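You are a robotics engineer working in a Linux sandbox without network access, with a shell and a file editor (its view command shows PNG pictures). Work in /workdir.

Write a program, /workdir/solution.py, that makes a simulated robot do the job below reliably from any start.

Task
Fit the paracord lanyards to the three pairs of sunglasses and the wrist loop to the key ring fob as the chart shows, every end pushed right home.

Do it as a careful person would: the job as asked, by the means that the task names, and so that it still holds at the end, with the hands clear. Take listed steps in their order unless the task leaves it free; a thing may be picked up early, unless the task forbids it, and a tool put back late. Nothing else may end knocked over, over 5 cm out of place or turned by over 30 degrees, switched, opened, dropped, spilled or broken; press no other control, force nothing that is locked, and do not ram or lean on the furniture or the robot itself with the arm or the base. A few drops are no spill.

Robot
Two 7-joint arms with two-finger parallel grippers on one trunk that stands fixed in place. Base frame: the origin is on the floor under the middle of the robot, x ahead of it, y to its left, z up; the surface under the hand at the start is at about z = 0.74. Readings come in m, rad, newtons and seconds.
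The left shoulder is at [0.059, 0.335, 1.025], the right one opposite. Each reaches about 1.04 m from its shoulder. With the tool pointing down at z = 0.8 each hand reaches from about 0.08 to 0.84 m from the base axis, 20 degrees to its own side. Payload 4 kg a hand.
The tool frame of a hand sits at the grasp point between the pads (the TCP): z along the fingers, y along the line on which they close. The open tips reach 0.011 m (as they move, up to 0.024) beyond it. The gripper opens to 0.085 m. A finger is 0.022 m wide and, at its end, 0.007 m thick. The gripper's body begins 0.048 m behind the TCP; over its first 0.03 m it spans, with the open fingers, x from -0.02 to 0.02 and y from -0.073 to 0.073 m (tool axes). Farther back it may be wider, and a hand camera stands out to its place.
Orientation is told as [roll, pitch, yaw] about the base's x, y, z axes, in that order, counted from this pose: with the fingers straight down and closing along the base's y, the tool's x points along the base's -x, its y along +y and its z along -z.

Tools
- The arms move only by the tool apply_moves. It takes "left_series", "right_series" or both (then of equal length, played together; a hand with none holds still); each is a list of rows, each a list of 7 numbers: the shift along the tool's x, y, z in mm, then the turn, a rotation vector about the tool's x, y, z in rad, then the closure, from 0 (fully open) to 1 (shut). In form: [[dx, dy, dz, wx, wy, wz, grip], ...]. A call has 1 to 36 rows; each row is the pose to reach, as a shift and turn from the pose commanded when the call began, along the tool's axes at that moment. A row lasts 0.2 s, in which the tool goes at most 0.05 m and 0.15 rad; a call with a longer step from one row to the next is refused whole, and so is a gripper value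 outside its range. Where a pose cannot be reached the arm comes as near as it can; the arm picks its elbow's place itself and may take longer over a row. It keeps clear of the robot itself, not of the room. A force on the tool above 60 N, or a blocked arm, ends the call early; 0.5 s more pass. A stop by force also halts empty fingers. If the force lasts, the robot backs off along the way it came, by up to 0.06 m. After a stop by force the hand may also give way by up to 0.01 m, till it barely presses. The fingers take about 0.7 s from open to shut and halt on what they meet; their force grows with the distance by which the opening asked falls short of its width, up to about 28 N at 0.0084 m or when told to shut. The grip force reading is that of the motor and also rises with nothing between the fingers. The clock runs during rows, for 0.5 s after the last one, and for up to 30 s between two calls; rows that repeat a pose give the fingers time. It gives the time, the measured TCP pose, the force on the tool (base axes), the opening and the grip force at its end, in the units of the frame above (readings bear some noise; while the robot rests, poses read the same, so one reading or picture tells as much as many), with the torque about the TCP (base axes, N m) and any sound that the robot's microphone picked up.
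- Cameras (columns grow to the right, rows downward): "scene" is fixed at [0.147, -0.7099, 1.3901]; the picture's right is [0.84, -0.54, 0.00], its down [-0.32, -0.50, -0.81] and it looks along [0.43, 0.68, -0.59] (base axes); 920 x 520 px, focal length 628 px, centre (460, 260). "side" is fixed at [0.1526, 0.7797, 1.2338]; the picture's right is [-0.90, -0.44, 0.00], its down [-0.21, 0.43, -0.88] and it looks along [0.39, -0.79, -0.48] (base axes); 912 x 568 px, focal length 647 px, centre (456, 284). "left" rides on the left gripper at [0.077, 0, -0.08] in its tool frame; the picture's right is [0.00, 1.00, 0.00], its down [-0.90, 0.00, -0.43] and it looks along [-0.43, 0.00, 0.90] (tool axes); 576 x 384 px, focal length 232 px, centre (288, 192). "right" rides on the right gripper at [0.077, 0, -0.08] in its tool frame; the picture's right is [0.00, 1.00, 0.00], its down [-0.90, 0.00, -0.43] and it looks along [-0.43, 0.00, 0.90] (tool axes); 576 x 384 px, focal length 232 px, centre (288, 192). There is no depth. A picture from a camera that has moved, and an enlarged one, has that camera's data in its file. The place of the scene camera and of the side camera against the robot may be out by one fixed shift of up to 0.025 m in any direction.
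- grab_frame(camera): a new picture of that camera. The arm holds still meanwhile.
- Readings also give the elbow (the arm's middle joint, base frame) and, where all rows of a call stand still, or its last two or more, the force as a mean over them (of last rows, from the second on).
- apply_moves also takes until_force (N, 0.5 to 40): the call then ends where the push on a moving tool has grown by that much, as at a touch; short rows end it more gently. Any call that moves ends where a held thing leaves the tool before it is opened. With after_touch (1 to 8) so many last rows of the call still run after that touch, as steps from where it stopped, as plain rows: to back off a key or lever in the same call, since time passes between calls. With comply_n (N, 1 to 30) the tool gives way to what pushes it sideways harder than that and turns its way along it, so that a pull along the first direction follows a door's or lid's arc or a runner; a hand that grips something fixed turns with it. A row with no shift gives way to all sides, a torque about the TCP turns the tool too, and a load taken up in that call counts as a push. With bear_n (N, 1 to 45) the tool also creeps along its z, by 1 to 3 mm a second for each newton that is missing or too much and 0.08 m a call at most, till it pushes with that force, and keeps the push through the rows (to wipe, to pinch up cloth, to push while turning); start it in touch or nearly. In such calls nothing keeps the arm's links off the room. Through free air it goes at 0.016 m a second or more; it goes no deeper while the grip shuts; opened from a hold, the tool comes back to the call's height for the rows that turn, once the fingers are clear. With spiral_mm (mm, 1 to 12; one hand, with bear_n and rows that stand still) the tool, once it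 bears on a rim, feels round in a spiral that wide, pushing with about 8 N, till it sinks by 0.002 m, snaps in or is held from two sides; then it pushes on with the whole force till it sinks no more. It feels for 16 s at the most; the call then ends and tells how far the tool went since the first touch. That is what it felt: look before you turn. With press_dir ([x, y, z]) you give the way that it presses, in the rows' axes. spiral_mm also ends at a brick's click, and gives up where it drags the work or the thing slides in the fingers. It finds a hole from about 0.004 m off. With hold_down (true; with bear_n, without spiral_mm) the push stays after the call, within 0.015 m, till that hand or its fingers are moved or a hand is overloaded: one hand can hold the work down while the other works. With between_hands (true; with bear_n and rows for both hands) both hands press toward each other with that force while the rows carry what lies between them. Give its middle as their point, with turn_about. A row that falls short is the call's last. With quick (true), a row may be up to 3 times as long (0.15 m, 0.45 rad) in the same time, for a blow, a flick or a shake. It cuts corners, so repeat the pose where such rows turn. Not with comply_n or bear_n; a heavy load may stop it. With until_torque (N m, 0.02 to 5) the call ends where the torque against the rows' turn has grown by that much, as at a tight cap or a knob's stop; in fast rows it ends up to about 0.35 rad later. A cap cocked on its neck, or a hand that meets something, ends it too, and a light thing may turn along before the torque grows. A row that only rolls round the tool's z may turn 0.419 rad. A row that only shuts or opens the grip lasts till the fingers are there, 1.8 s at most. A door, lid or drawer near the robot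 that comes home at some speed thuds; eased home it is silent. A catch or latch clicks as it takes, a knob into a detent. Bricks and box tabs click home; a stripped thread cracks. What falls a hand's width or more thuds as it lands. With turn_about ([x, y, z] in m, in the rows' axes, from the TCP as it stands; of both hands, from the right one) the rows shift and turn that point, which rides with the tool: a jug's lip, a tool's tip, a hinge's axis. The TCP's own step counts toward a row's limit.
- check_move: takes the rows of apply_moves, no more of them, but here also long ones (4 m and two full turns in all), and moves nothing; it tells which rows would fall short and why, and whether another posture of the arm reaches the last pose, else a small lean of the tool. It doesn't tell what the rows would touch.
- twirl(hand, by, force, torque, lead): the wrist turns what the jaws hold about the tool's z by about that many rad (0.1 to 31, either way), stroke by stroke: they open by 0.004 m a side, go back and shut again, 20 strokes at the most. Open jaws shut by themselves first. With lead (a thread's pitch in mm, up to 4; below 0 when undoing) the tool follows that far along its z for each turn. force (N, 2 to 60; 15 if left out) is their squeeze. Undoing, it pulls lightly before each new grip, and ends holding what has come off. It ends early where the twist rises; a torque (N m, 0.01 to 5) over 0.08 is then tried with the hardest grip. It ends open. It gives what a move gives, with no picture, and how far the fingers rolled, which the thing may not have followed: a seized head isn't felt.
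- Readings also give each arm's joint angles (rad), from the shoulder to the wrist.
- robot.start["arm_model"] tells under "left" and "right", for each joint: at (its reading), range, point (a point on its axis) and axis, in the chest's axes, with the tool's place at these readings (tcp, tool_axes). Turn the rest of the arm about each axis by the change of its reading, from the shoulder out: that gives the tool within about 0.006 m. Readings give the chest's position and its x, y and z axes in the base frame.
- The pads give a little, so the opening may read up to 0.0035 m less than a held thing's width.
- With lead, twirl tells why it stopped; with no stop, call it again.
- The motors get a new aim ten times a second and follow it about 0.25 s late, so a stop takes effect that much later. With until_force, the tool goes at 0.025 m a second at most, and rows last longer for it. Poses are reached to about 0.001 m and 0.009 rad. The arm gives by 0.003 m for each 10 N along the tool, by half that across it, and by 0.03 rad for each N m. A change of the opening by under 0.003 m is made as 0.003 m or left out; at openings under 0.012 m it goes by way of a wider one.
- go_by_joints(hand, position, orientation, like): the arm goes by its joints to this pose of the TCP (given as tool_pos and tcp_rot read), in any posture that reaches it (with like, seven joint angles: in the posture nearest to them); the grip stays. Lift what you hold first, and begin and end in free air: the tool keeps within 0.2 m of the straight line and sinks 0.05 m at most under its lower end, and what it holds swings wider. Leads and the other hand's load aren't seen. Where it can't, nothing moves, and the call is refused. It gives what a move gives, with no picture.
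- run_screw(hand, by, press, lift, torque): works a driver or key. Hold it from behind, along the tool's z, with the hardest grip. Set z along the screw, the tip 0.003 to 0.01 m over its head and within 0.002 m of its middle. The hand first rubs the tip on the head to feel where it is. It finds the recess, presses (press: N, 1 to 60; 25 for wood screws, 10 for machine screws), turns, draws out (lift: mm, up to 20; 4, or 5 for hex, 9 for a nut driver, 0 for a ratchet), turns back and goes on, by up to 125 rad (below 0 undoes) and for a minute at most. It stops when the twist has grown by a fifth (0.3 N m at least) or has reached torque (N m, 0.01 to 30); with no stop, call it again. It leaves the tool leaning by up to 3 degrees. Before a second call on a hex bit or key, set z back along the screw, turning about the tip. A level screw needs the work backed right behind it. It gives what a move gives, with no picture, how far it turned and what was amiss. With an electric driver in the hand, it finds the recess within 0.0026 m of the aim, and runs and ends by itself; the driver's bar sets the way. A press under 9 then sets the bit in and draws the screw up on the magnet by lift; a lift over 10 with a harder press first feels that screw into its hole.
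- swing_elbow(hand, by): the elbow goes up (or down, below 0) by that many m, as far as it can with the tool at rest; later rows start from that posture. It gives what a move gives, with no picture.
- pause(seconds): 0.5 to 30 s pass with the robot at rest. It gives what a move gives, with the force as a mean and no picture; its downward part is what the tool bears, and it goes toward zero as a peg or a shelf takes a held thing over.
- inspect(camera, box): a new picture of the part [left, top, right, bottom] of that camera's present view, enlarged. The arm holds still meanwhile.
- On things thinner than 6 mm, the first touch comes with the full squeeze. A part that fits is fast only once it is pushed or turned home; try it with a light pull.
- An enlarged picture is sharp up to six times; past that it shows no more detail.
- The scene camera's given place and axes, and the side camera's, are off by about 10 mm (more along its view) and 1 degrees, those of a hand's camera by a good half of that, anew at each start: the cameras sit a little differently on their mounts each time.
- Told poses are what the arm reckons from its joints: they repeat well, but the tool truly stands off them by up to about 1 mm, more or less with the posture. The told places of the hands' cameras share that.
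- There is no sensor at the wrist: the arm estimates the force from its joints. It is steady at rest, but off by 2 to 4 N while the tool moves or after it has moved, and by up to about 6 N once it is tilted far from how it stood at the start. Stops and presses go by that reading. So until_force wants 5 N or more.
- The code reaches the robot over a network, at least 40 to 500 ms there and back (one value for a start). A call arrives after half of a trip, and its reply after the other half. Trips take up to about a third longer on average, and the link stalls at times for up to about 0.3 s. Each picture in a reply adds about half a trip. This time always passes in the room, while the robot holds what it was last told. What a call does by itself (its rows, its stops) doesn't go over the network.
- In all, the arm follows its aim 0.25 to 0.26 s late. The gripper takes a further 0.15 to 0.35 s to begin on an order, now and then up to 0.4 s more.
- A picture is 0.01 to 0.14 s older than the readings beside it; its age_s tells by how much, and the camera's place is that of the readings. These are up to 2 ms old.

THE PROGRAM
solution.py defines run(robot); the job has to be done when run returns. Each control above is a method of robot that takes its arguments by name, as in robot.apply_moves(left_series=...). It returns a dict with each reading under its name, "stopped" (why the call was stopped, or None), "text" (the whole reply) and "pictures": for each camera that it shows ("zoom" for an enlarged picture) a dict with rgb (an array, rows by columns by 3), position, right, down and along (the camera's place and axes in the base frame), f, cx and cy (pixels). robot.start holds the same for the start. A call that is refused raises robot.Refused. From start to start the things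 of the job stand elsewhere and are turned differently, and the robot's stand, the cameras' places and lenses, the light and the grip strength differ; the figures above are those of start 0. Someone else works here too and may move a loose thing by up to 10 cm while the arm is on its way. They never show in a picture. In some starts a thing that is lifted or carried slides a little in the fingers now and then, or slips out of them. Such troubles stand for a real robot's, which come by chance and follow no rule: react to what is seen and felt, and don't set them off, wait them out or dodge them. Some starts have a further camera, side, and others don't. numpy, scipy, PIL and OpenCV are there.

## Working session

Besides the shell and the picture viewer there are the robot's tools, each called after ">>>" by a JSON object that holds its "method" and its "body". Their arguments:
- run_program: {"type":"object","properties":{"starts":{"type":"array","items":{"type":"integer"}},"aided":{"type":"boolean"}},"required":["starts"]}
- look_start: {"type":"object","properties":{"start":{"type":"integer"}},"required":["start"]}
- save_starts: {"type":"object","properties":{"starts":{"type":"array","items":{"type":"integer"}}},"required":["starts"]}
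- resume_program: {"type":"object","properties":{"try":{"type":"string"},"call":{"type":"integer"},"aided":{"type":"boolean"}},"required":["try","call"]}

Start 0 reads:
t: 0.0
left_tool_pos: [0.5026, 0.2075, 1.0359]
left_tcp_rot: [0.0, 0.0, 0.002]
left_force: [0.0, 0.0, 0.0]
left_ft_torque: [0.0, 0.0, 0.0]
left_width: 0.0852
left_grasp_force: 0.1
left_joint angles: [-0.131, 0.443, -0.621, 1.41, 0.258, 1.37, 2.644]
left_elbow: [0.2339, 0.3602, 1.407]
right_tool_pos: [0.3947, -0.2369, 1.1036]
right_tcp_rot: [0.0, -0.002, 0.0]
right_force: [0.0, 0.0, 0.0]
right_ft_torque: [0.0, 0.0, 0.0]
right_width: 0.0852
right_grasp_force: 0.1
right_joint angles: [-0.763, 0.302, -1.356, 1.562, 0.297, 1.515, 2.541]
right_elbow: [0.1391, -0.42, 1.4281]
chest position: [-0.0, 0.0, 1.0248]
chest axes: [[1.0, 0.0004, 0.0], [-0.0004, 1.0, 0.0], [0.0, 0.0, 1.0]]
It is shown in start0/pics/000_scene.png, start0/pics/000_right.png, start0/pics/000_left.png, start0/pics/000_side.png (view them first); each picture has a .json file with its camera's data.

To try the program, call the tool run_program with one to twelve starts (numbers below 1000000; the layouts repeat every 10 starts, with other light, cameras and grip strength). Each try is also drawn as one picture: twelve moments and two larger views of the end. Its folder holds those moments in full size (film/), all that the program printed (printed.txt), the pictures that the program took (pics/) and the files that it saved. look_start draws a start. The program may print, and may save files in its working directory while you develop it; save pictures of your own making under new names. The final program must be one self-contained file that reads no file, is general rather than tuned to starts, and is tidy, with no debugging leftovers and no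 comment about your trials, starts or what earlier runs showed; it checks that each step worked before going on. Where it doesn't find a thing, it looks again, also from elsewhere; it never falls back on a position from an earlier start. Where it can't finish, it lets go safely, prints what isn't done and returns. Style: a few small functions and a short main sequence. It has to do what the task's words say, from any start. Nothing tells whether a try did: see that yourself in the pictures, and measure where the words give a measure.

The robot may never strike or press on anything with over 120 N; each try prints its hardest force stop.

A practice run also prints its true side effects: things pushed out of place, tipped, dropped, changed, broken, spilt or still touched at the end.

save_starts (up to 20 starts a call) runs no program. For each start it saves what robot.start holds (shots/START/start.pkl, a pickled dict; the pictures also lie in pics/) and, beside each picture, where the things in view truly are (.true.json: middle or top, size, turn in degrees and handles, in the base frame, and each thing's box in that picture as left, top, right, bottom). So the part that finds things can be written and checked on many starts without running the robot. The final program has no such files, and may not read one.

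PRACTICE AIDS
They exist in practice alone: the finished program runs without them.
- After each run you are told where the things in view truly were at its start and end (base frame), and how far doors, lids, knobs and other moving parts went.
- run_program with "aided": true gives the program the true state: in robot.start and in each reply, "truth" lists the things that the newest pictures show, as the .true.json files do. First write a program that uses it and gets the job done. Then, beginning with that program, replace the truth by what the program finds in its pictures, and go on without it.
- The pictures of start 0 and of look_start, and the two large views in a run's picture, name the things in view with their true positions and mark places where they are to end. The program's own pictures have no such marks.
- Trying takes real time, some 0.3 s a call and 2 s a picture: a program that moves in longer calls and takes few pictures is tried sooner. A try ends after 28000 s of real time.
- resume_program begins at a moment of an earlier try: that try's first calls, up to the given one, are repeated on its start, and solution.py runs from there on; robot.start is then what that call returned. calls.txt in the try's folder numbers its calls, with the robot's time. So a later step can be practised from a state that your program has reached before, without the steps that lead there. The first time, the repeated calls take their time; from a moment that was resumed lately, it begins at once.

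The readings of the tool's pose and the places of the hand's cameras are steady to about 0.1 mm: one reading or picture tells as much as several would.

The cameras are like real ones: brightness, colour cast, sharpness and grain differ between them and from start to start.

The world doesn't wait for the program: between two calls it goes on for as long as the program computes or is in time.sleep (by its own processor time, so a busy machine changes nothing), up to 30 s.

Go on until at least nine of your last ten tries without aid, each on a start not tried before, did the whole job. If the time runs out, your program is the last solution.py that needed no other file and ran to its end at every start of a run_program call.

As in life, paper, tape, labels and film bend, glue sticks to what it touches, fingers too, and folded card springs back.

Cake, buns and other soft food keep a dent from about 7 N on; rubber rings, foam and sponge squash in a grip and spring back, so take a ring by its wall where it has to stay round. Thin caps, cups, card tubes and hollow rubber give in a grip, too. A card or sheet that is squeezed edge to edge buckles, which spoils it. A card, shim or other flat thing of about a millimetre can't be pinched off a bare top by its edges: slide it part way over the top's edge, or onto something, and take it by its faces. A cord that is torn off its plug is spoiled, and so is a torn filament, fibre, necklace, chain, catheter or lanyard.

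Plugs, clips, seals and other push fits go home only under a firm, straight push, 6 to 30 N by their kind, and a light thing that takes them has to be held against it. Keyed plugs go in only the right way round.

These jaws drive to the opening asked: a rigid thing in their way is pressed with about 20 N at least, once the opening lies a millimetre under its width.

```bash
cd /workdir; ls -laR . | head -50; cat start0/pics/*.json; nproc; free -g; python3 -V
```

```text
.:
total 16
drwxr-xr-x  4 agent agent 4096 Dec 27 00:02 .
drwxr-xr-x 22 root  root  4096 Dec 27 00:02 ..
drwxr-xr-x  2 agent agent 4096 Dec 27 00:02 pics
drwxr-xr-x  3 agent agent 4096 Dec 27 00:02 start0

./pics:
total 8
drwxr-xr-x 2 agent agent 4096 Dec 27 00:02 .
drwxr-xr-x 4 agent agent 4096 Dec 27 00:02 ..

./start0:
total 12
drwxr-xr-x 3 agent agent 4096 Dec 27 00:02 .
drwxr-xr-x 4 agent agent 4096 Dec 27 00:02 ..
drwxr-xr-x 2 agent agent 4096 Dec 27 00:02 pics

./start0/pics:
total 2008
drwxr-xr-x 2 agent agent   4096 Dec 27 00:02 .
drwxr-xr-x 3 agent agent   4096 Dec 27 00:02 ..
-rw-r--r-- 1 agent agent    193 Jan  1  1970 000_left.json
-rw-r--r-- 1 agent agent 388334 Jan  1  1970 000_left.png
-rw-r--r-- 1 agent agent    194 Jan  1  1970 000_right.json
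-rw-r--r-- 1 agent agent 324360 Jan  1  1970 000_right.png
-rw-r--r-- 1 agent agent    198 Jan  1  1970 000_scene.json
-rw-r--r-- 1 agent agent 627566 Jan  1  1970 000_scene.png
-rw-r--r-- 1 agent agent    197 Jan  1  1970 000_side.json
-rw-r--r-- 1 agent agent 683037 Jan  1  1970 000_side.png
{"position": [0.4252, 0.208, 1.116], "right": [0.0001, 1.0, 0.0003], "down": [0.9037, -0.0002, 0.4283], "along": [0.4283, 0.0002, -0.9037], "f": 232.5, "cx": 288.0, "cy": 192.0, "age_s": 0.043}{"position": [0.3174, -0.2371, 1.1835], "right": [0.0005, 1.0, 0.0], "down": [0.9031, -0.0004, 0.4295], "along": [0.4295, -0.0002, -0.9031], "f": 232.5, "cx": 288.0, "cy": 192.0, "age_s": 0.039}{"position": [0.147, -0.7099, 1.3901], "right": [0.8433, -0.5374, 0.0], "down": [-0.3178, -0.4987, -0.8064], "along": [0.4334, 0.6801, -0.5913], "f": 628.4, "cx": 460.0, "cy": 260.0, "age_s": 0.098}{"position": [0.1526, 0.7797, 1.2338], "right": [-0.896, -0.444, 0.0], "down": [-0.2139, 0.4317, -0.8763], "along": [0.3891, -0.7852, -0.4818], "f": 646.7, "cx": 456.0, "cy": 284.0, "age_s": 0.056}2
               total        used        free      shared  buff/cache   available
Mem:               3           0           3           0           0           3
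Swap:              0           0           0
Python 3.13.15
```

View /workdir/start0/pics/000_scene.png

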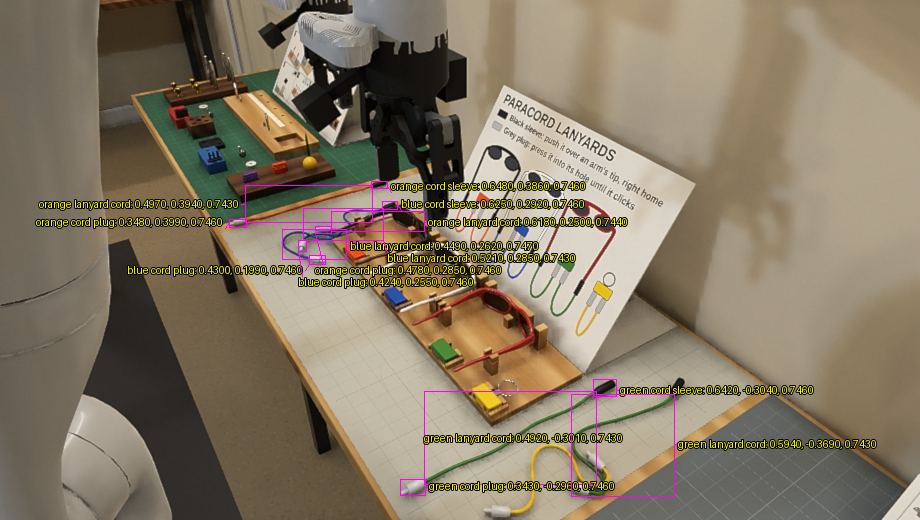

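View /workdir/start0/pics/000_right.png

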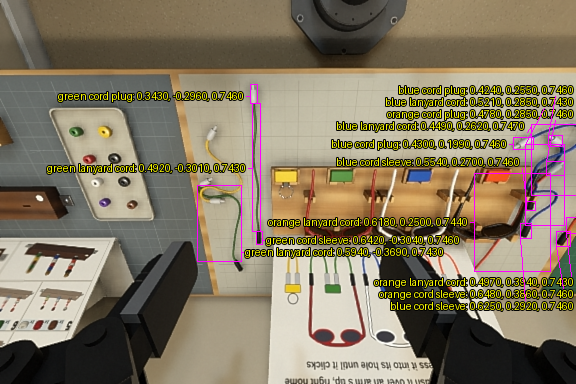

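View /workdir/start0/pics/000_left.png

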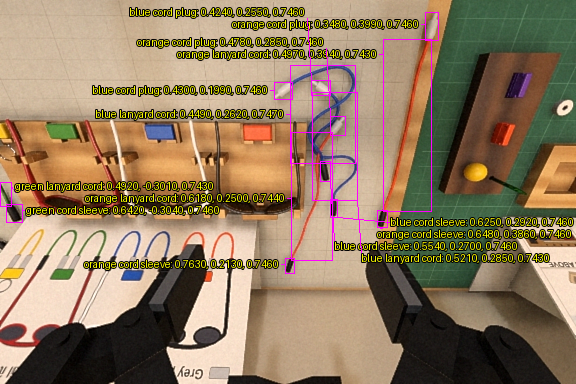

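View /workdir/start0/pics/000_side.png

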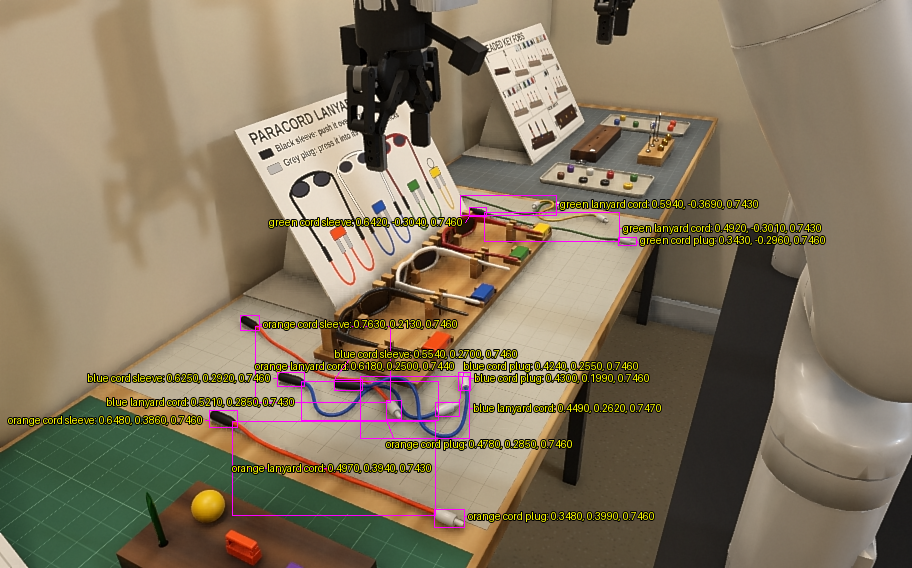

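>>> {"method": "save_starts", "body": {"starts": [0,1,2,3,4,5,6,7,8,9,10,11,12,13,14,15,16,17,18,19]}}

```text
shots/0: start.pkl, pics/000_scene.true.json, pics/000_right.true.json, pics/000_left.true.json, pics/000_side.true.json
shots/1: start.pkl, pics/000_scene.true.json, pics/000_right.true.json, pics/000_left.true.json, pics/000_side.true.json
shots/2: start.pkl, pics/000_scene.true.json, pics/000_right.true.json, pics/000_left.true.json, pics/000_side.true.json
shots/3: start.pkl, pics/000_scene.true.json, pics/000_right.true.json, pics/000_left.true.json, pics/000_side.true.json
shots/4: start.pkl, pics/000_scene.true.json, pics/000_right.true.json, pics/000_left.true.json, pics/000_side.true.json
shots/5: start.pkl, pics/000_scene.true.json, pics/000_right.true.json, pics/000_left.true.json, pics/000_side.true.json
shots/6: start.pkl, pics/000_scene.true.json, pics/000_right.true.json, pics/000_left.true.json, pics/000_side.true.json
shots/7: start.pkl, pics/000_scene.true.json, pics/000_right.true.json, pics/000_left.true.json, pics/000_side.true.json
shots/8: start.pkl, pics/000_scene.true.json, pics/000_right.true.json, pics/000_left.true.json, pics/000_side.true.json
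shots/9: start.pkl, pics/000_scene.true.json, pics/000_right.true.json, pics/000_left.true.json, pics/000_side.true.json
shots/10: start.pkl, pics/000_scene.true.json, pics/000_right.true.json, pics/000_left.true.json, pics/000_side.true.json
shots/11: start.pkl, pics/000_scene.true.json, pics/000_right.true.json, pics/000_left.true.json, pics/000_side.true.json
shots/12: start.pkl, pics/000_scene.true.json, pics/000_right.true.json, pics/000_left.true.json, pics/000_side.true.json
shots/13: start.pkl, pics/000_scene.true.json, pics/000_right.true.json, pics/000_left.true.json, pics/000_side.true.json
shots/14: start.pkl, pics/000_scene.true.json, pics/000_right.true.json, pics/000_left.true.json, pics/000_side.true.json
shots/15: start.pkl, pics/000_scene.true.json, pics/000_right.true.json, pics/000_left.true.json, pics/000_side.true.json
shots/16: start.pkl, pics/000_scene.true.json, pics/000_right.true.json, pics/000_left.true.json, pics/000_side.true.json
shots/17: start.pkl, pics/000_scene.true.json, pics/000_right.true.json, pics/000_left.true.json, pics/000_side.true.json
shots/18: start.pkl, pics/000_scene.true.json, pics/000_right.true.json, pics/000_left.true.json, pics/000_side.true.json
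shots/19: start.pkl, pics/000_scene.true.json, pics/000_right.true.json, pics/000_left.true.json, pics/000_side.true.json
```

```bash
cd /workdir; ls shots/0/pics; cat shots/0/pics/000_right.true.json; echo; python3 -c "
import pickle
d=pickle.load(open('shots/0/start.pkl','rb'))
for k,v in d.items():
    if k=='pictures':
        for c,p in v.items(): print(c,{a:(b.shape if a=='rgb' else b) for a,b in p.items()})
    else: print(k,':',v)
"; pip list 2>/dev/null; which gcc g++ cc clang
```

```text
000_left.json
000_left.png
000_left.true.json
000_right.json
000_right.png
000_right.true.json
000_scene.json
000_scene.png
000_scene.true.json
000_side.json
000_side.png
000_side.true.json
{"time_s": 0.0, "things": [{"name": "orange lanyard cord", "centre": [0.497, 0.394, 0.743], "corners": [[0.361, 0.398, 0.746], [0.633, 0.386, 0.746], [0.633, 0.386, 0.746], [0.361, 0.398, 0.746]], "top_z": 0.746, "box": [566, 217, 576, 233]}, {"name": "orange cord sleeve", "centre": [0.648, 0.386, 0.746], "size": [0.012, 0.012, 0.033], "yaw": -92.0, "tilt": 90, "foot_top_z": [0.74, 0.752], "box": [556, 231, 570, 246]}, {"name": "orange cord plug", "centre": [0.348, 0.399, 0.746], "size": [0.012, 0.012, 0.03], "yaw": -93.0, "tilt": 90, "foot_top_z": [0.74, 0.752]}, {"name": "orange lanyard cord", "centre": [0.618, 0.25, 0.744], "corners": [[0.489, 0.278, 0.746], [0.749, 0.217, 0.746], [0.749, 0.217, 0.746], [0.489, 0.278, 0.746]], "top_z": 0.747, "box": [474, 173, 550, 271]}, {"name": "orange cord plug", "centre": [0.478, 0.285, 0.746], "size": [0.012, 0.012, 0.03], "yaw": -125.0, "tilt": 90, "foot_top_z": [0.74, 0.752], "box": [546, 161, 564, 175]}, {"name": "orange cord sleeve", "centre": [0.763, 0.213, 0.746], "size": [0.012, 0.012, 0.033], "yaw": -104.0, "tilt": 90, "foot_top_z": [0.74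, 0.752]}, {"name": "blue lanyard cord", "centre": [0.449, 0.262, 0.747], "corners": [[0.4, 0.292, 0.743], [0.422, 0.209, 0.746], [0.54, 0.266, 0.747], [0.54, 0.266, 0.747]], "top_z": 0.758, "box": [531, 124, 576, 195]}, {"name": "blue cord sleeve", "centre": [0.554, 0.27, 0.746], "size": [0.012, 0.012, 0.033], "yaw": -76.0, "tilt": 89, "foot_top_z": [0.738, 0.755], "box": [526, 201, 535, 210]}, {"name": "blue cord plug", "centre": [0.43, 0.199, 0.746], "size": [0.012, 0.012, 0.03], "yaw": 36.0, "tilt": 90, "foot_top_z": [0.74, 0.752], "box": [513, 137, 533, 149]}, {"name": "blue lanyard cord", "centre": [0.521, 0.285, 0.743], "corners": [[0.431, 0.266, 0.746], [0.431, 0.266, 0.746], [0.611, 0.291, 0.746], [0.558, 0.323, 0.742]], "top_z": 0.746, "box": [525, 144, 564, 225]}, {"name": "blue cord plug", "centre": [0.424, 0.255, 0.746], "size": [0.012, 0.012, 0.03], "yaw": -55.0, "tilt": 90, "foot_top_z": [0.74, 0.752], "box": [548, 135, 562, 146]}, {"name": "blue cord sleeve", "centre": [0.625, 0.292, 0.746], "size": [0.012, 0.012, 0.033], "yaw": -86.0, "tilt": 90, "foot_top_z": [0.74, 0.752], "box": [520, 223, 531, 238]}, {"name": "green lanyard cord", "centre": [0.492, -0.301, 0.743], "corners": [[0.356, -0.296, 0.746], [0.628, -0.303, 0.746], [0.628, -0.303, 0.746], [0.356, -0.296, 0.746]], "top_z": 0.746, "box": [252, 103, 260, 231]}, {"name": "green cord sleeve", "centre": [0.642, -0.304, 0.746], "size": [0.012, 0.012, 0.033], "yaw": -92.0, "tilt": 90, "foot_top_z": [0.74, 0.752], "box": [256, 231, 262, 244]}, {"name": "green cord plug", "centre": [0.343, -0.296, 0.746], "size": [0.012, 0.012, 0.03], "yaw": -92.0, "tilt": 90, "foot_top_z": [0.74, 0.752], "box": [250, 84, 257, 103]}, {"name": "green lanyard cord", "centre": [0.594, -0.369, 0.743], "corners": [[0.512, -0.412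, 0.746], [0.517, -0.418, 0.746], [0.712, -0.364, 0.746], [0.712, -0.364, 0.746]], "top_z": 0.746, "box": [197, 185, 241, 261]}]}
stopped : None
text : t: 0.0
left_tool_pos: [0.5026, 0.2075, 1.0359]
left_tcp_rot: [0.0, 0.0, 0.002]
left_force: [0.0, 0.0, 0.0]
left_ft_torque: [0.0, 0.0, 0.0]
left_width: 0.0852
left_grasp_force: 0.1
left_joint angles: [-0.131, 0.443, -0.621, 1.41, 0.258, 1.37, 2.644]
left_elbow: [0.2339, 0.3602, 1.407]
right_tool_pos: [0.3947, -0.2369, 1.1036]
right_tcp_rot: [0.0, -0.002, 0.0]
right_force: [0.0, 0.0, 0.0]
right_ft_torque: [0.0, 0.0, 0.0]
right_width: 0.0852
right_grasp_force: 0.1
right_joint angles: [-0.763, 0.302, -1.356, 1.562, 0.297, 1.515, 2.541]
right_elbow: [0.1391, -0.42, 1.4281]
chest position: [-0.0, 0.0, 1.0248]
chest axes: [[1.0, 0.0004, 0.0], [-0.0004, 1.0, 0.0], [0.0, 0.0, 1.0]]
t : 0.0
left_tool_pos : [0.5026, 0.2075, 1.0359]
left_tcp_rot : [0.0, 0.0, 0.002]
left_force : [0.0, 0.0, 0.0]
left_ft_torque : [0.0, 0.0, 0.0]
left_width : 0.0852
left_grasp_force : 0.1
left_joint angles : [-0.131, 0.443, -0.621, 1.41, 0.258, 1.37, 2.644]
left_elbow : [0.2339, 0.3602, 1.407]
right_tool_pos : [0.3947, -0.2369, 1.1036]
right_tcp_rot : [0.0, -0.002, 0.0]
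right_force : [0.0, 0.0, 0.0]
right_ft_torque : [0.0, 0.0, 0.0]
right_width : 0.0852
right_grasp_force : 0.1
right_joint angles : [-0.763, 0.302, -1.356, 1.562, 0.297, 1.515, 2.541]
right_elbow : [0.1391, -0.42, 1.4281]
chest position : [-0.0, 0.0, 1.0248]
chest axes : [[1.0, 0.0004, 0.0], [-0.0004, 1.0, 0.0], [0.0, 0.0, 1.0]]
scene {'position': array([ 0.147 , -0.7099,  1.3901]), 'right': array([ 0.8433, -0.5374,  0.    ]), 'down': array([-0.3178, -0.4987, -0.8064]), 'along': array([ 0.4334,  0.6801, -0.5913]), 'f': 628.4, 'cx': 460.0, 'cy': 260.0, 'age_s': 0.098, 'rgb': (520, 920, 3)}
right {'position': array([ 0.3174, -0.2371,  1.1835]), 'right': array([5.e-04, 1.e+00, 0.e+00]), 'down': array([ 9.031e-01, -4.000e-04,  4.295e-01]), 'along': array([ 4.295e-01, -2.000e-04, -9.031e-01]), 'f': 232.5, 'cx': 288.0, 'cy': 192.0, 'age_s': 0.039, 'rgb': (384, 576, 3)}
left {'position': array([0.4252, 0.208 , 1.116 ]), 'right': array([1.e-04, 1.e+00, 3.e-04]), 'down': array([ 9.037e-01, -2.000e-04,  4.283e-01]), 'along': array([ 4.283e-01,  2.000e-04, -9.037e-01]), 'f': 232.5, 'cx': 288.0, 'cy': 192.0, 'age_s': 0.043, 'rgb': (384, 576, 3)}
side {'position': array([0.1526, 0.7797, 1.2338]), 'right': array([-0.896, -0.444,  0.   ]), 'down': array([-0.2139,  0.4317, -0.8763]), 'along': array([ 0.3891, -0.7852, -0.4818]), 'f': 646.7, 'cx': 456.0, 'cy': 284.0, 'age_s': 0.056, 'rgb': (568, 912, 3)}
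arm_model : {'left': {'at': [-0.1309, 0.44262, -0.62151, 1.41058, 0.25744, 1.37043, 2.64487], 'range': [[-3.05433, 3.05433], [-2.19911, 2.19911], [-3.05433, 3.05433], [0.03491, 2.53073], [-3.05433, 3.05433], [-2.04204, 2.04204], [-3.05433, 3.05433]], 'point': [[0.06, 0.33, -0.1284], [0.0593, 0.3353, 0.0], [0.1478, 0.3534, 0.1901], [0.2345, 0.3596, 0.3818], [0.4115, 0.2569, 0.3418], [0.5027, 0.2073, 0.3206], [0.5026, 0.2072, 0.1532]], 'axis': [[0.0, 0.0, -1.0], [-0.1306, 0.9914, 0.0], [0.4247, 0.0559, 0.9036], [0.4154, 0.8748, -0.2494], [0.8619, -0.4662, -0.1996], [0.4758, 0.8796, 0.0001], [-0.0004, 0.0004, -1.0]], 'slides': [False, False, False, False, False, False, False], 'tcp': [0.5025, 0.2073, 0.0111], 'tool_axes': [[-1.0, -0.0009, 0.0004], [-0.0009, 1.0, 0.0004], [-0.0004, 0.0004, -1.0]]}, 'right': {'at': [-0.76219, 0.30212, -1.35647, 1.56172, 0.29618, 1.51529, 2.54068], 'range': [[-3.05433, 3.05433], [-2.19911, 2.19911], [-3.05433, 3.05433], [0.03491, 2.53073], [-3.05433, 3.05433], [-2.04204, 2.04204], [-3.05433, 3.05433]], 'point': [[0.06, -0.33, -0.1284], [0.0563, -0.3339, 0.0], [0.0972, -0.3817, 0.2009], [0.1391, -0.4199, 0.4036], [0.3073, -0.2971, 0.394], [0.3945, -0.2371, 0.3882], [0.3946, -0.237, 0.2208]], 'axis': [[0.0, 0.0, 1.0], [0.6905, 0.7233, 0.0], [-0.2152, 0.2055, -0.9547], [-0.5279, 0.798, 0.2907], [-0.8235, -0.5647, 0.0547], [-0.5656, 0.8247, -0.0007], [-0.0011, 0.0001, 1.0]], 'slides': [False, False, False, False, False, False, False], 'tcp': [0.3947, -0.237, 0.0787], 'tool_axes': [[-1.0, -0.0001, -0.0011], [-0.0001, 1.0, -0.0001], [0.0011, -0.0001, -1.0]]}}which: no gcc in (/usr/local/sbin:/usr/local/bin:/usr/sbin:/usr/bin:/sbin:/bin)
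which: no g++ in (/usr/local/sbin:/usr/local/bin:/usr/sbin:/usr/bin:/sbin:/bin)
which: no cc in (/usr/local/sbin:/usr/local/bin:/usr/sbin:/usr/bin:/sbin:/bin)
which: no clang in (/usr/local/sbin:/usr/local/bin:/usr/sbin:/usr/bin:/sbin:/bin)
```

```bash
cd /workdir; mkdir -p v; python3 -c "
import numpy, scipy, cv2, PIL
print(numpy.__version__, scipy.__version__, cv2.__version__, PIL.__version__)
import pickle, numpy as np
from PIL import Image
for grp,name in ((range(0,4),'a'),(range(4,8),'b'),(range(8,12),'c')):
    rows=[]
    for s in grp:
        d=pickle.load(open(f'shots/{s}/start.pkl','rb'))
        P=d.get('pictures',d)
        rows.append(np.hstack([P['right']['rgb'],P['left']['rgb']]))
        print(s,list(P.keys())[-5:],d['left_tool_pos'],d['right_tool_pos'],d['left_tcp_rot'],d['right_tcp_rot'],d['chest position'], P['left']['f'], P['scene']['position'])
    Image.fromarray(np.vstack(rows)).save(f'v/{name}.png')
"; python3 -c "import matplotlib" ; python3 -c "import torch"; python3 -c "import sklearn"; python3 -c "import skimage"
```

```text
2.3.5 1.16.1 4.12.0 12.3.0
0 ['scene', 'right', 'left', 'side'] [0.5026, 0.2075, 1.0359] [0.3947, -0.2369, 1.1036] [0.0, 0.0, 0.002] [0.0, -0.002, 0.0] [-0.0, 0.0, 1.0248] 232.5 [ 0.147  -0.7099  1.3901]
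1 ['scene', 'right', 'left', 'side'] [0.4449, 0.1166, 1.0882] [0.5144, -0.2592, 1.0364] [0.0, -0.002, -0.002] [0.0, 0.0, 0.002] [0.0, 0.0001, 1.0247] 232.5 [ 0.1416 -0.8071  1.405 ]
2 ['scene', 'right', 'left', 'side'] [0.4377, 0.1407, 1.0799] [0.4257, -0.1738, 1.1012] [0.0, 0.0, 0.002] [0.002, -0.002, 0.0] [0.0, 0.0001, 1.0247] 232.5 [0.5491 0.6209 1.6456]
3 ['scene', 'right', 'left', 'side'] [0.4505, 0.3033, 1.101] [0.5229, -0.1478, 1.023] [0.0, 0.0, 0.0] [0.002, 0.0, 0.002] [-0.0001, -0.0, 1.0249] 232.5 [0.6572 0.6462 1.6287]
4 ['scene', 'right', 'left', 'side'] [0.5195, 0.3506, 1.0648] [0.4456, -0.1127, 1.0732] [0.0, -0.002, 0.0] [0.0, 0.0, 0.0] [0.0, 0.0001, 1.025] 232.5 [0.2524 0.7198 1.6123]
5 ['scene', 'right', 'left', 'side'] [0.4213, 0.1837, 1.0919] [0.4915, -0.2334, 1.0115] [0.0, 0.0, 0.0] [0.0, -0.002, -0.002] [0.0, 0.0, 1.0248] 232.5 [0.4877 0.5715 1.6192]
6 ['scene', 'right', 'left', 'side'] [0.4763, 0.2617, 1.0153] [0.5293, -0.1226, 1.0081] [0.0, 0.0, 0.0] [0.0, 0.0, 0.0] [-0.0001, -0.0, 1.0247] 232.5 [0.4903 0.784  1.4154]
7 ['scene', 'right', 'left', 'side'] [0.5283, 0.1269, 1.0297] [0.3864, -0.2496, 1.1093] [0.0, 0.0, 0.0] [0.0, 0.0, 0.0] [0.0, 0.0, 1.0248] 232.5 [ 0.7493 -0.9438  1.8537]
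8 ['scene', 'right', 'left', 'side'] [0.4739, 0.2674, 1.0364] [0.4549, -0.0707, 1.052] [-0.003, -0.002, 0.002] [0.0, 0.0, 0.0] [-0.0002, -0.0003, 1.0249] 232.5 [ 0.4879 -0.5997  1.5183]
9 ['scene', 'right', 'left', 'side'] [0.4395, 0.1343, 1.0918] [0.5099, -0.1881, 1.0348] [0.0, 0.002, -0.002] [0.0, 0.0, 0.0] [-0.0, -0.0001, 1.0249] 232.5 [0.1681 0.6275 1.4446]
10 ['scene', 'right', 'left', 'side'] [0.439, 0.1376, 1.1134] [0.4906, -0.2348, 1.0712] [0.0, 0.0, 0.002] [0.0, -0.001, 0.0] [0.0, 0.0001, 1.0248] 232.5 [0.5517 0.7465 1.4387]
11 ['scene', 'right', 'left', 'side'] [0.4509, 0.091, 1.06] [0.449, -0.3063, 1.0556] [0.0, 0.0, 0.002] [0.0, -0.002, 0.0] [-0.0, -0.0001, 1.0247] 232.5 [0.1289 0.9645 1.5517]Traceback (most recent call last):
  File "<string>", line 1, in <module>
    import matplotlib
ModuleNotFoundError: No module named 'matplotlib'
Traceback (most recent call last):
  File "<string>", line 1, in <module>
    import torch
ModuleNotFoundError: No module named 'torch'
Traceback (most recent call last):
  File "<string>", line 1, in <module>
    import sklearn
ModuleNotFoundError: No module named 'sklearn'
Traceback (most recent call last):
  File "<string>", line 1, in <module>
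    import skimage
ModuleNotFoundError: No module named 'skimage'
```

View /workdir/v/a.png

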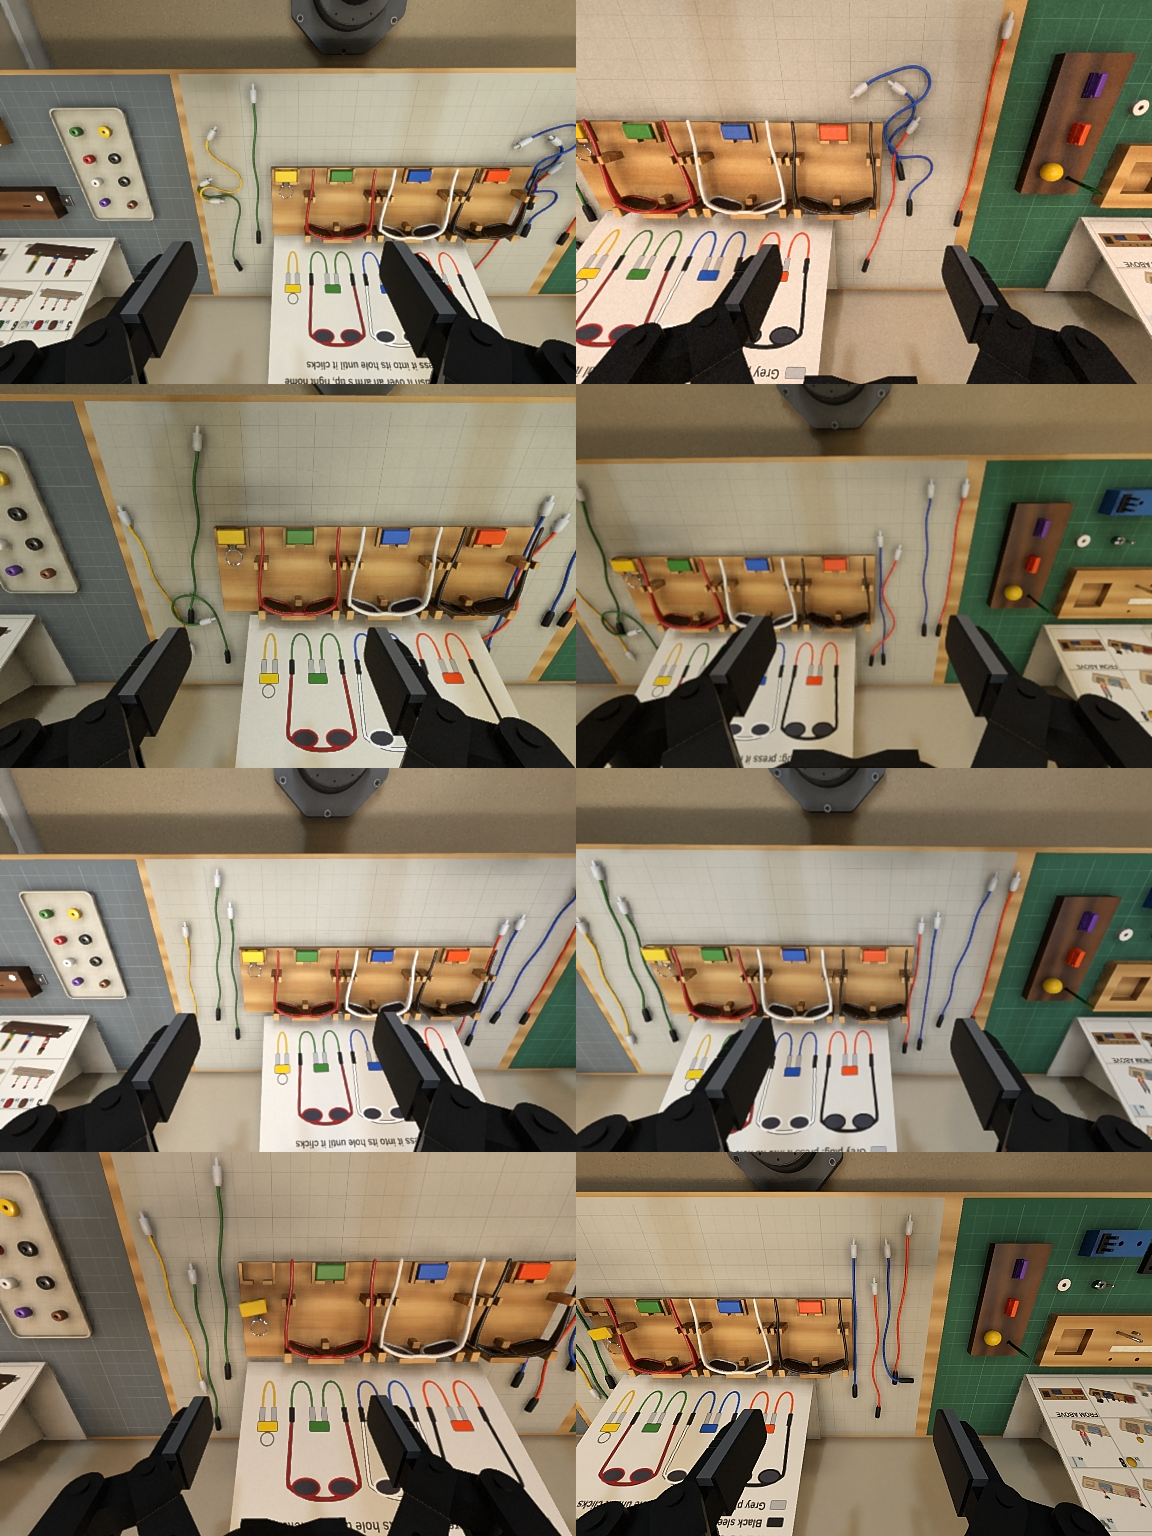

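View /workdir/v/b.png

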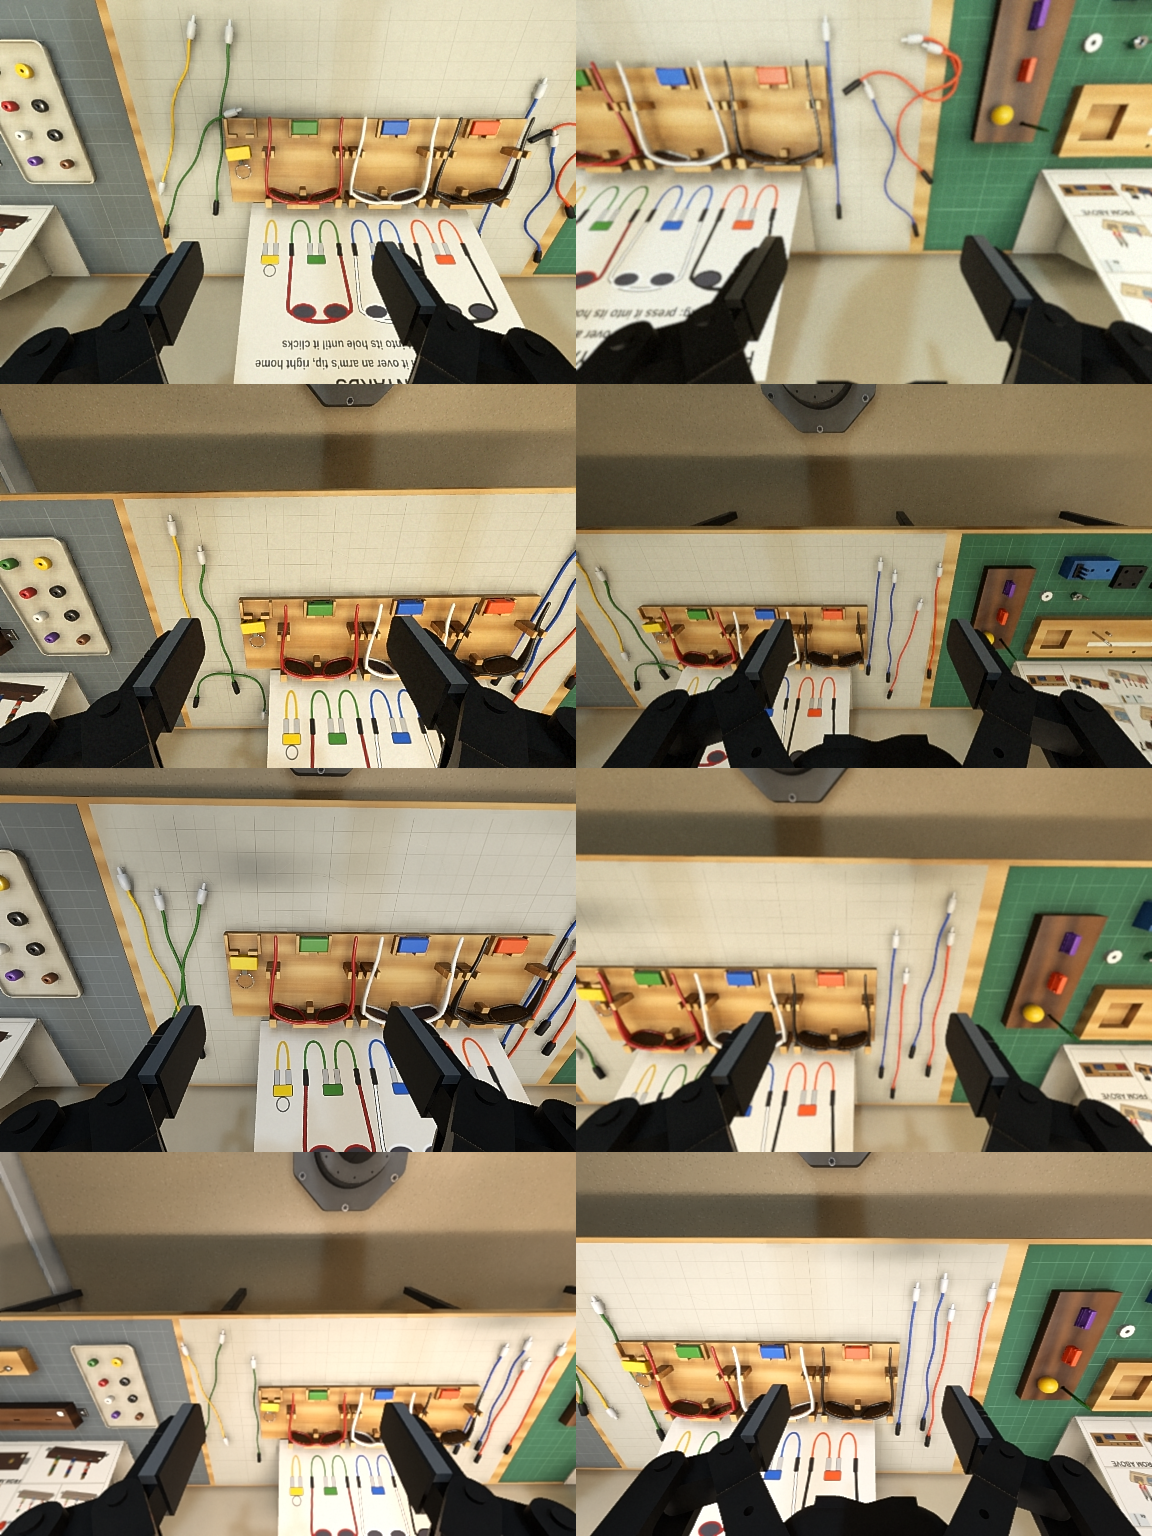

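View /workdir/v/c.png

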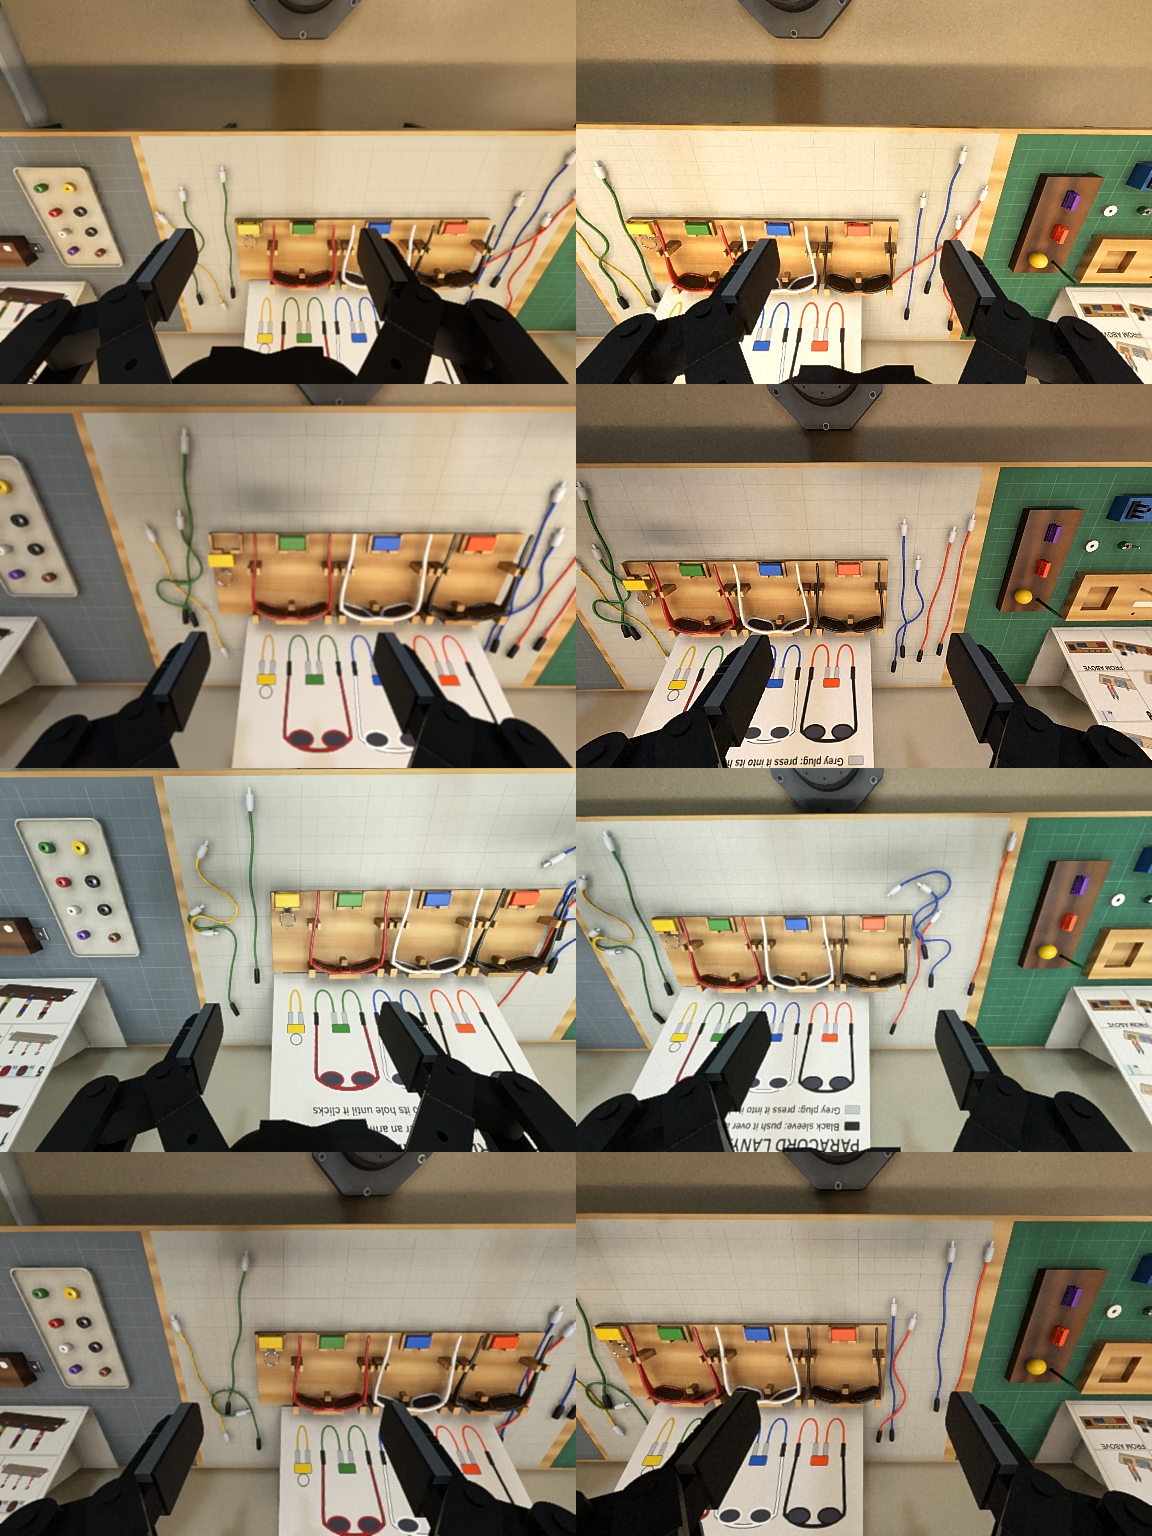

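```bash
cd /workdir; python3 -c "
import json,glob
names=set()
for s in range(20):
    for f in glob.glob(f'shots/{s}/pics/*.true.json'):
        for t in json.load(open(f))['things']:
            names.add(t['name'])
print(names)
for s in (0,3):
    seen={}
    for f in glob.glob(f'shots/{s}/pics/*.true.json'):
        j=json.load(open(f))
        print(f,len(j['things']),j.keys())
        for t in j['things']:
            seen[(t['name'],tuple(t['centre']))]={k:v for k,v in t.items() if k not in('box','name','centre')}
    for k,v in sorted(seen.items()): print(k,v)
"
python3 -c "
import pickle, numpy as np
from PIL import Image
ims=[]
for s in (0,3):
    d=pickle.load(open(f'shots/{s}/start.pkl','rb'))
    for c in ('scene','side'):
        im=Image.fromarray(d['pictures'][c]['rgb']); ims.append(im)
W=Image.new('RGB',(1860,1200))
for i,im in enumerate(ims): W.paste(im,((i%2)*930,(i//2)*600))
W.save('v/a.png')
"
```

```text
{'green lanyard cord', 'green cord sleeve', 'blue cord sleeve', 'orange lanyard cord', 'orange cord plug', 'blue lanyard cord', 'green cord plug', 'blue cord plug', 'orange cord sleeve'}
shots/0/pics/000_side.true.json 16 dict_keys(['time_s', 'things'])
shots/0/pics/000_scene.true.json 16 dict_keys(['time_s', 'things'])
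shots/0/pics/000_right.true.json 16 dict_keys(['time_s', 'things'])
shots/0/pics/000_left.true.json 16 dict_keys(['time_s', 'things'])
('blue cord plug', (0.424, 0.255, 0.746)) {'size': [0.012, 0.012, 0.03], 'yaw': -55.0, 'tilt': 90, 'foot_top_z': [0.74, 0.752]}
('blue cord plug', (0.43, 0.199, 0.746)) {'size': [0.012, 0.012, 0.03], 'yaw': 36.0, 'tilt': 90, 'foot_top_z': [0.74, 0.752]}
('blue cord sleeve', (0.554, 0.27, 0.746)) {'size': [0.012, 0.012, 0.033], 'yaw': -76.0, 'tilt': 89, 'foot_top_z': [0.738, 0.755]}
('blue cord sleeve', (0.625, 0.292, 0.746)) {'size': [0.012, 0.012, 0.033], 'yaw': -86.0, 'tilt': 90, 'foot_top_z': [0.74, 0.752]}
('blue lanyard cord', (0.449, 0.262, 0.747)) {'corners': [[0.4, 0.292, 0.743], [0.422, 0.209, 0.746], [0.54, 0.266, 0.747], [0.54, 0.266, 0.747]], 'top_z': 0.758}
('blue lanyard cord', (0.521, 0.285, 0.743)) {'corners': [[0.431, 0.266, 0.746], [0.431, 0.266, 0.746], [0.611, 0.291, 0.746], [0.558, 0.323, 0.742]], 'top_z': 0.746}
('green cord plug', (0.343, -0.296, 0.746)) {'size': [0.012, 0.012, 0.03], 'yaw': -92.0, 'tilt': 90, 'foot_top_z': [0.74, 0.752]}
('green cord sleeve', (0.642, -0.304, 0.746)) {'size': [0.012, 0.012, 0.033], 'yaw': -92.0, 'tilt': 90, 'foot_top_z': [0.74, 0.752]}
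('green lanyard cord', (0.492, -0.301, 0.743)) {'corners': [[0.356, -0.296, 0.746], [0.628, -0.303, 0.746], [0.628, -0.303, 0.746], [0.356, -0.296, 0.746]], 'top_z': 0.746}
('green lanyard cord', (0.594, -0.369, 0.743)) {'corners': [[0.512, -0.412, 0.746], [0.517, -0.418, 0.746], [0.712, -0.364, 0.746], [0.712, -0.364, 0.746]], 'top_z': 0.746}
('orange cord plug', (0.348, 0.399, 0.746)) {'size': [0.012, 0.012, 0.03], 'yaw': -93.0, 'tilt': 90, 'foot_top_z': [0.74, 0.752]}
('orange cord plug', (0.478, 0.285, 0.746)) {'size': [0.012, 0.012, 0.03], 'yaw': -125.0, 'tilt': 90, 'foot_top_z': [0.74, 0.752]}
('orange cord sleeve', (0.648, 0.386, 0.746)) {'size': [0.012, 0.012, 0.033], 'yaw': -92.0, 'tilt': 90, 'foot_top_z': [0.74, 0.752]}
('orange cord sleeve', (0.763, 0.213, 0.746)) {'size': [0.012, 0.012, 0.033], 'yaw': -104.0, 'tilt': 90, 'foot_top_z': [0.74, 0.752]}
('orange lanyard cord', (0.497, 0.394, 0.743)) {'corners': [[0.361, 0.398, 0.746], [0.633, 0.386, 0.746], [0.633, 0.386, 0.746], [0.361, 0.398, 0.746]], 'top_z': 0.746}
('orange lanyard cord', (0.618, 0.25, 0.744)) {'corners': [[0.489, 0.278, 0.746], [0.749, 0.217, 0.746], [0.749, 0.217, 0.746], [0.489, 0.278, 0.746]], 'top_z': 0.747}
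shots/3/pics/000_side.true.json 16 dict_keys(['time_s', 'things'])
shots/3/pics/000_scene.true.json 16 dict_keys(['time_s', 'things'])
shots/3/pics/000_right.true.json 16 dict_keys(['time_s', 'things'])
shots/3/pics/000_left.true.json 16 dict_keys(['time_s', 'things'])
('blue cord plug', (0.389, 0.292, 0.746)) {'size': [0.012, 0.012, 0.03], 'yaw': -90.0, 'tilt': 90, 'foot_top_z': [0.74, 0.752]}
('blue cord plug', (0.389, 0.349, 0.746)) {'size': [0.012, 0.012, 0.03], 'yaw': -78.0, 'tilt': 90, 'foot_top_z': [0.74, 0.752]}
('blue cord sleeve', (0.658, 0.403, 0.749)) {'size': [0.012, 0.012, 0.033], 'yaw': 4.0, 'tilt': 78, 'foot_top_z': [0.738, 0.761]}
('blue cord sleeve', (0.688, 0.29, 0.746)) {'size': [0.012, 0.012, 0.033], 'yaw': -90.0, 'tilt': 90, 'foot_top_z': [0.74, 0.752]}
('blue lanyard cord', (0.536, 0.358, 0.744)) {'corners': [[0.401, 0.352, 0.746], [0.401, 0.352, 0.746], [0.651, 0.374, 0.754], [0.656, 0.389, 0.752]], 'top_z': 0.754}
('blue lanyard cord', (0.538, 0.292, 0.743)) {'corners': [[0.402, 0.292, 0.746], [0.402, 0.292, 0.746], [0.674, 0.29, 0.746], [0.674, 0.29, 0.746]], 'top_z': 0.746}
('green cord plug', (0.366, -0.237, 0.746)) {'size': [0.012, 0.012, 0.03], 'yaw': -94.0, 'tilt': 90, 'foot_top_z': [0.74, 0.752]}
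('green cord sleeve', (0.665, -0.257, 0.746)) {'size': [0.012, 0.012, 0.033], 'yaw': -94.0, 'tilt': 90, 'foot_top_z': [0.74, 0.752]}
('green lanyard cord', (0.515, -0.248, 0.743)) {'corners': [[0.379, -0.238, 0.746], [0.651, -0.256, 0.746], [0.651, -0.256, 0.746], [0.379, -0.238, 0.746]], 'top_z': 0.746}
('green lanyard cord', (0.641, -0.291, 0.743)) {'corners': [[0.505, -0.291, 0.746], [0.505, -0.291, 0.746], [0.777, -0.292, 0.746], [0.777, -0.292, 0.746]], 'top_z': 0.746}
('orange cord plug', (0.353, 0.385, 0.746)) {'size': [0.012, 0.012, 0.03], 'yaw': -91.0, 'tilt': 90, 'foot_top_z': [0.74, 0.752]}
('orange cord plug', (0.452, 0.329, 0.746)) {'size': [0.012, 0.012, 0.03], 'yaw': -86.0, 'tilt': 90, 'foot_top_z': [0.74, 0.752]}
('orange cord sleeve', (0.652, 0.379, 0.746)) {'size': [0.012, 0.012, 0.033], 'yaw': -90.0, 'tilt': 90, 'foot_top_z': [0.74, 0.752]}
('orange cord sleeve', (0.749, 0.344, 0.746)) {'size': [0.012, 0.012, 0.033], 'yaw': -95.0, 'tilt': 90, 'foot_top_z': [0.74, 0.752]}
('orange lanyard cord', (0.502, 0.382, 0.743)) {'corners': [[0.366, 0.384, 0.746], [0.366, 0.384, 0.746], [0.638, 0.379, 0.746], [0.638, 0.379, 0.746]], 'top_z': 0.746}
('orange lanyard cord', (0.601, 0.336, 0.743)) {'corners': [[0.465, 0.33, 0.746], [0.465, 0.33, 0.746], [0.735, 0.345, 0.746], [0.735, 0.345, 0.746]], 'top_z': 0.746}
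```

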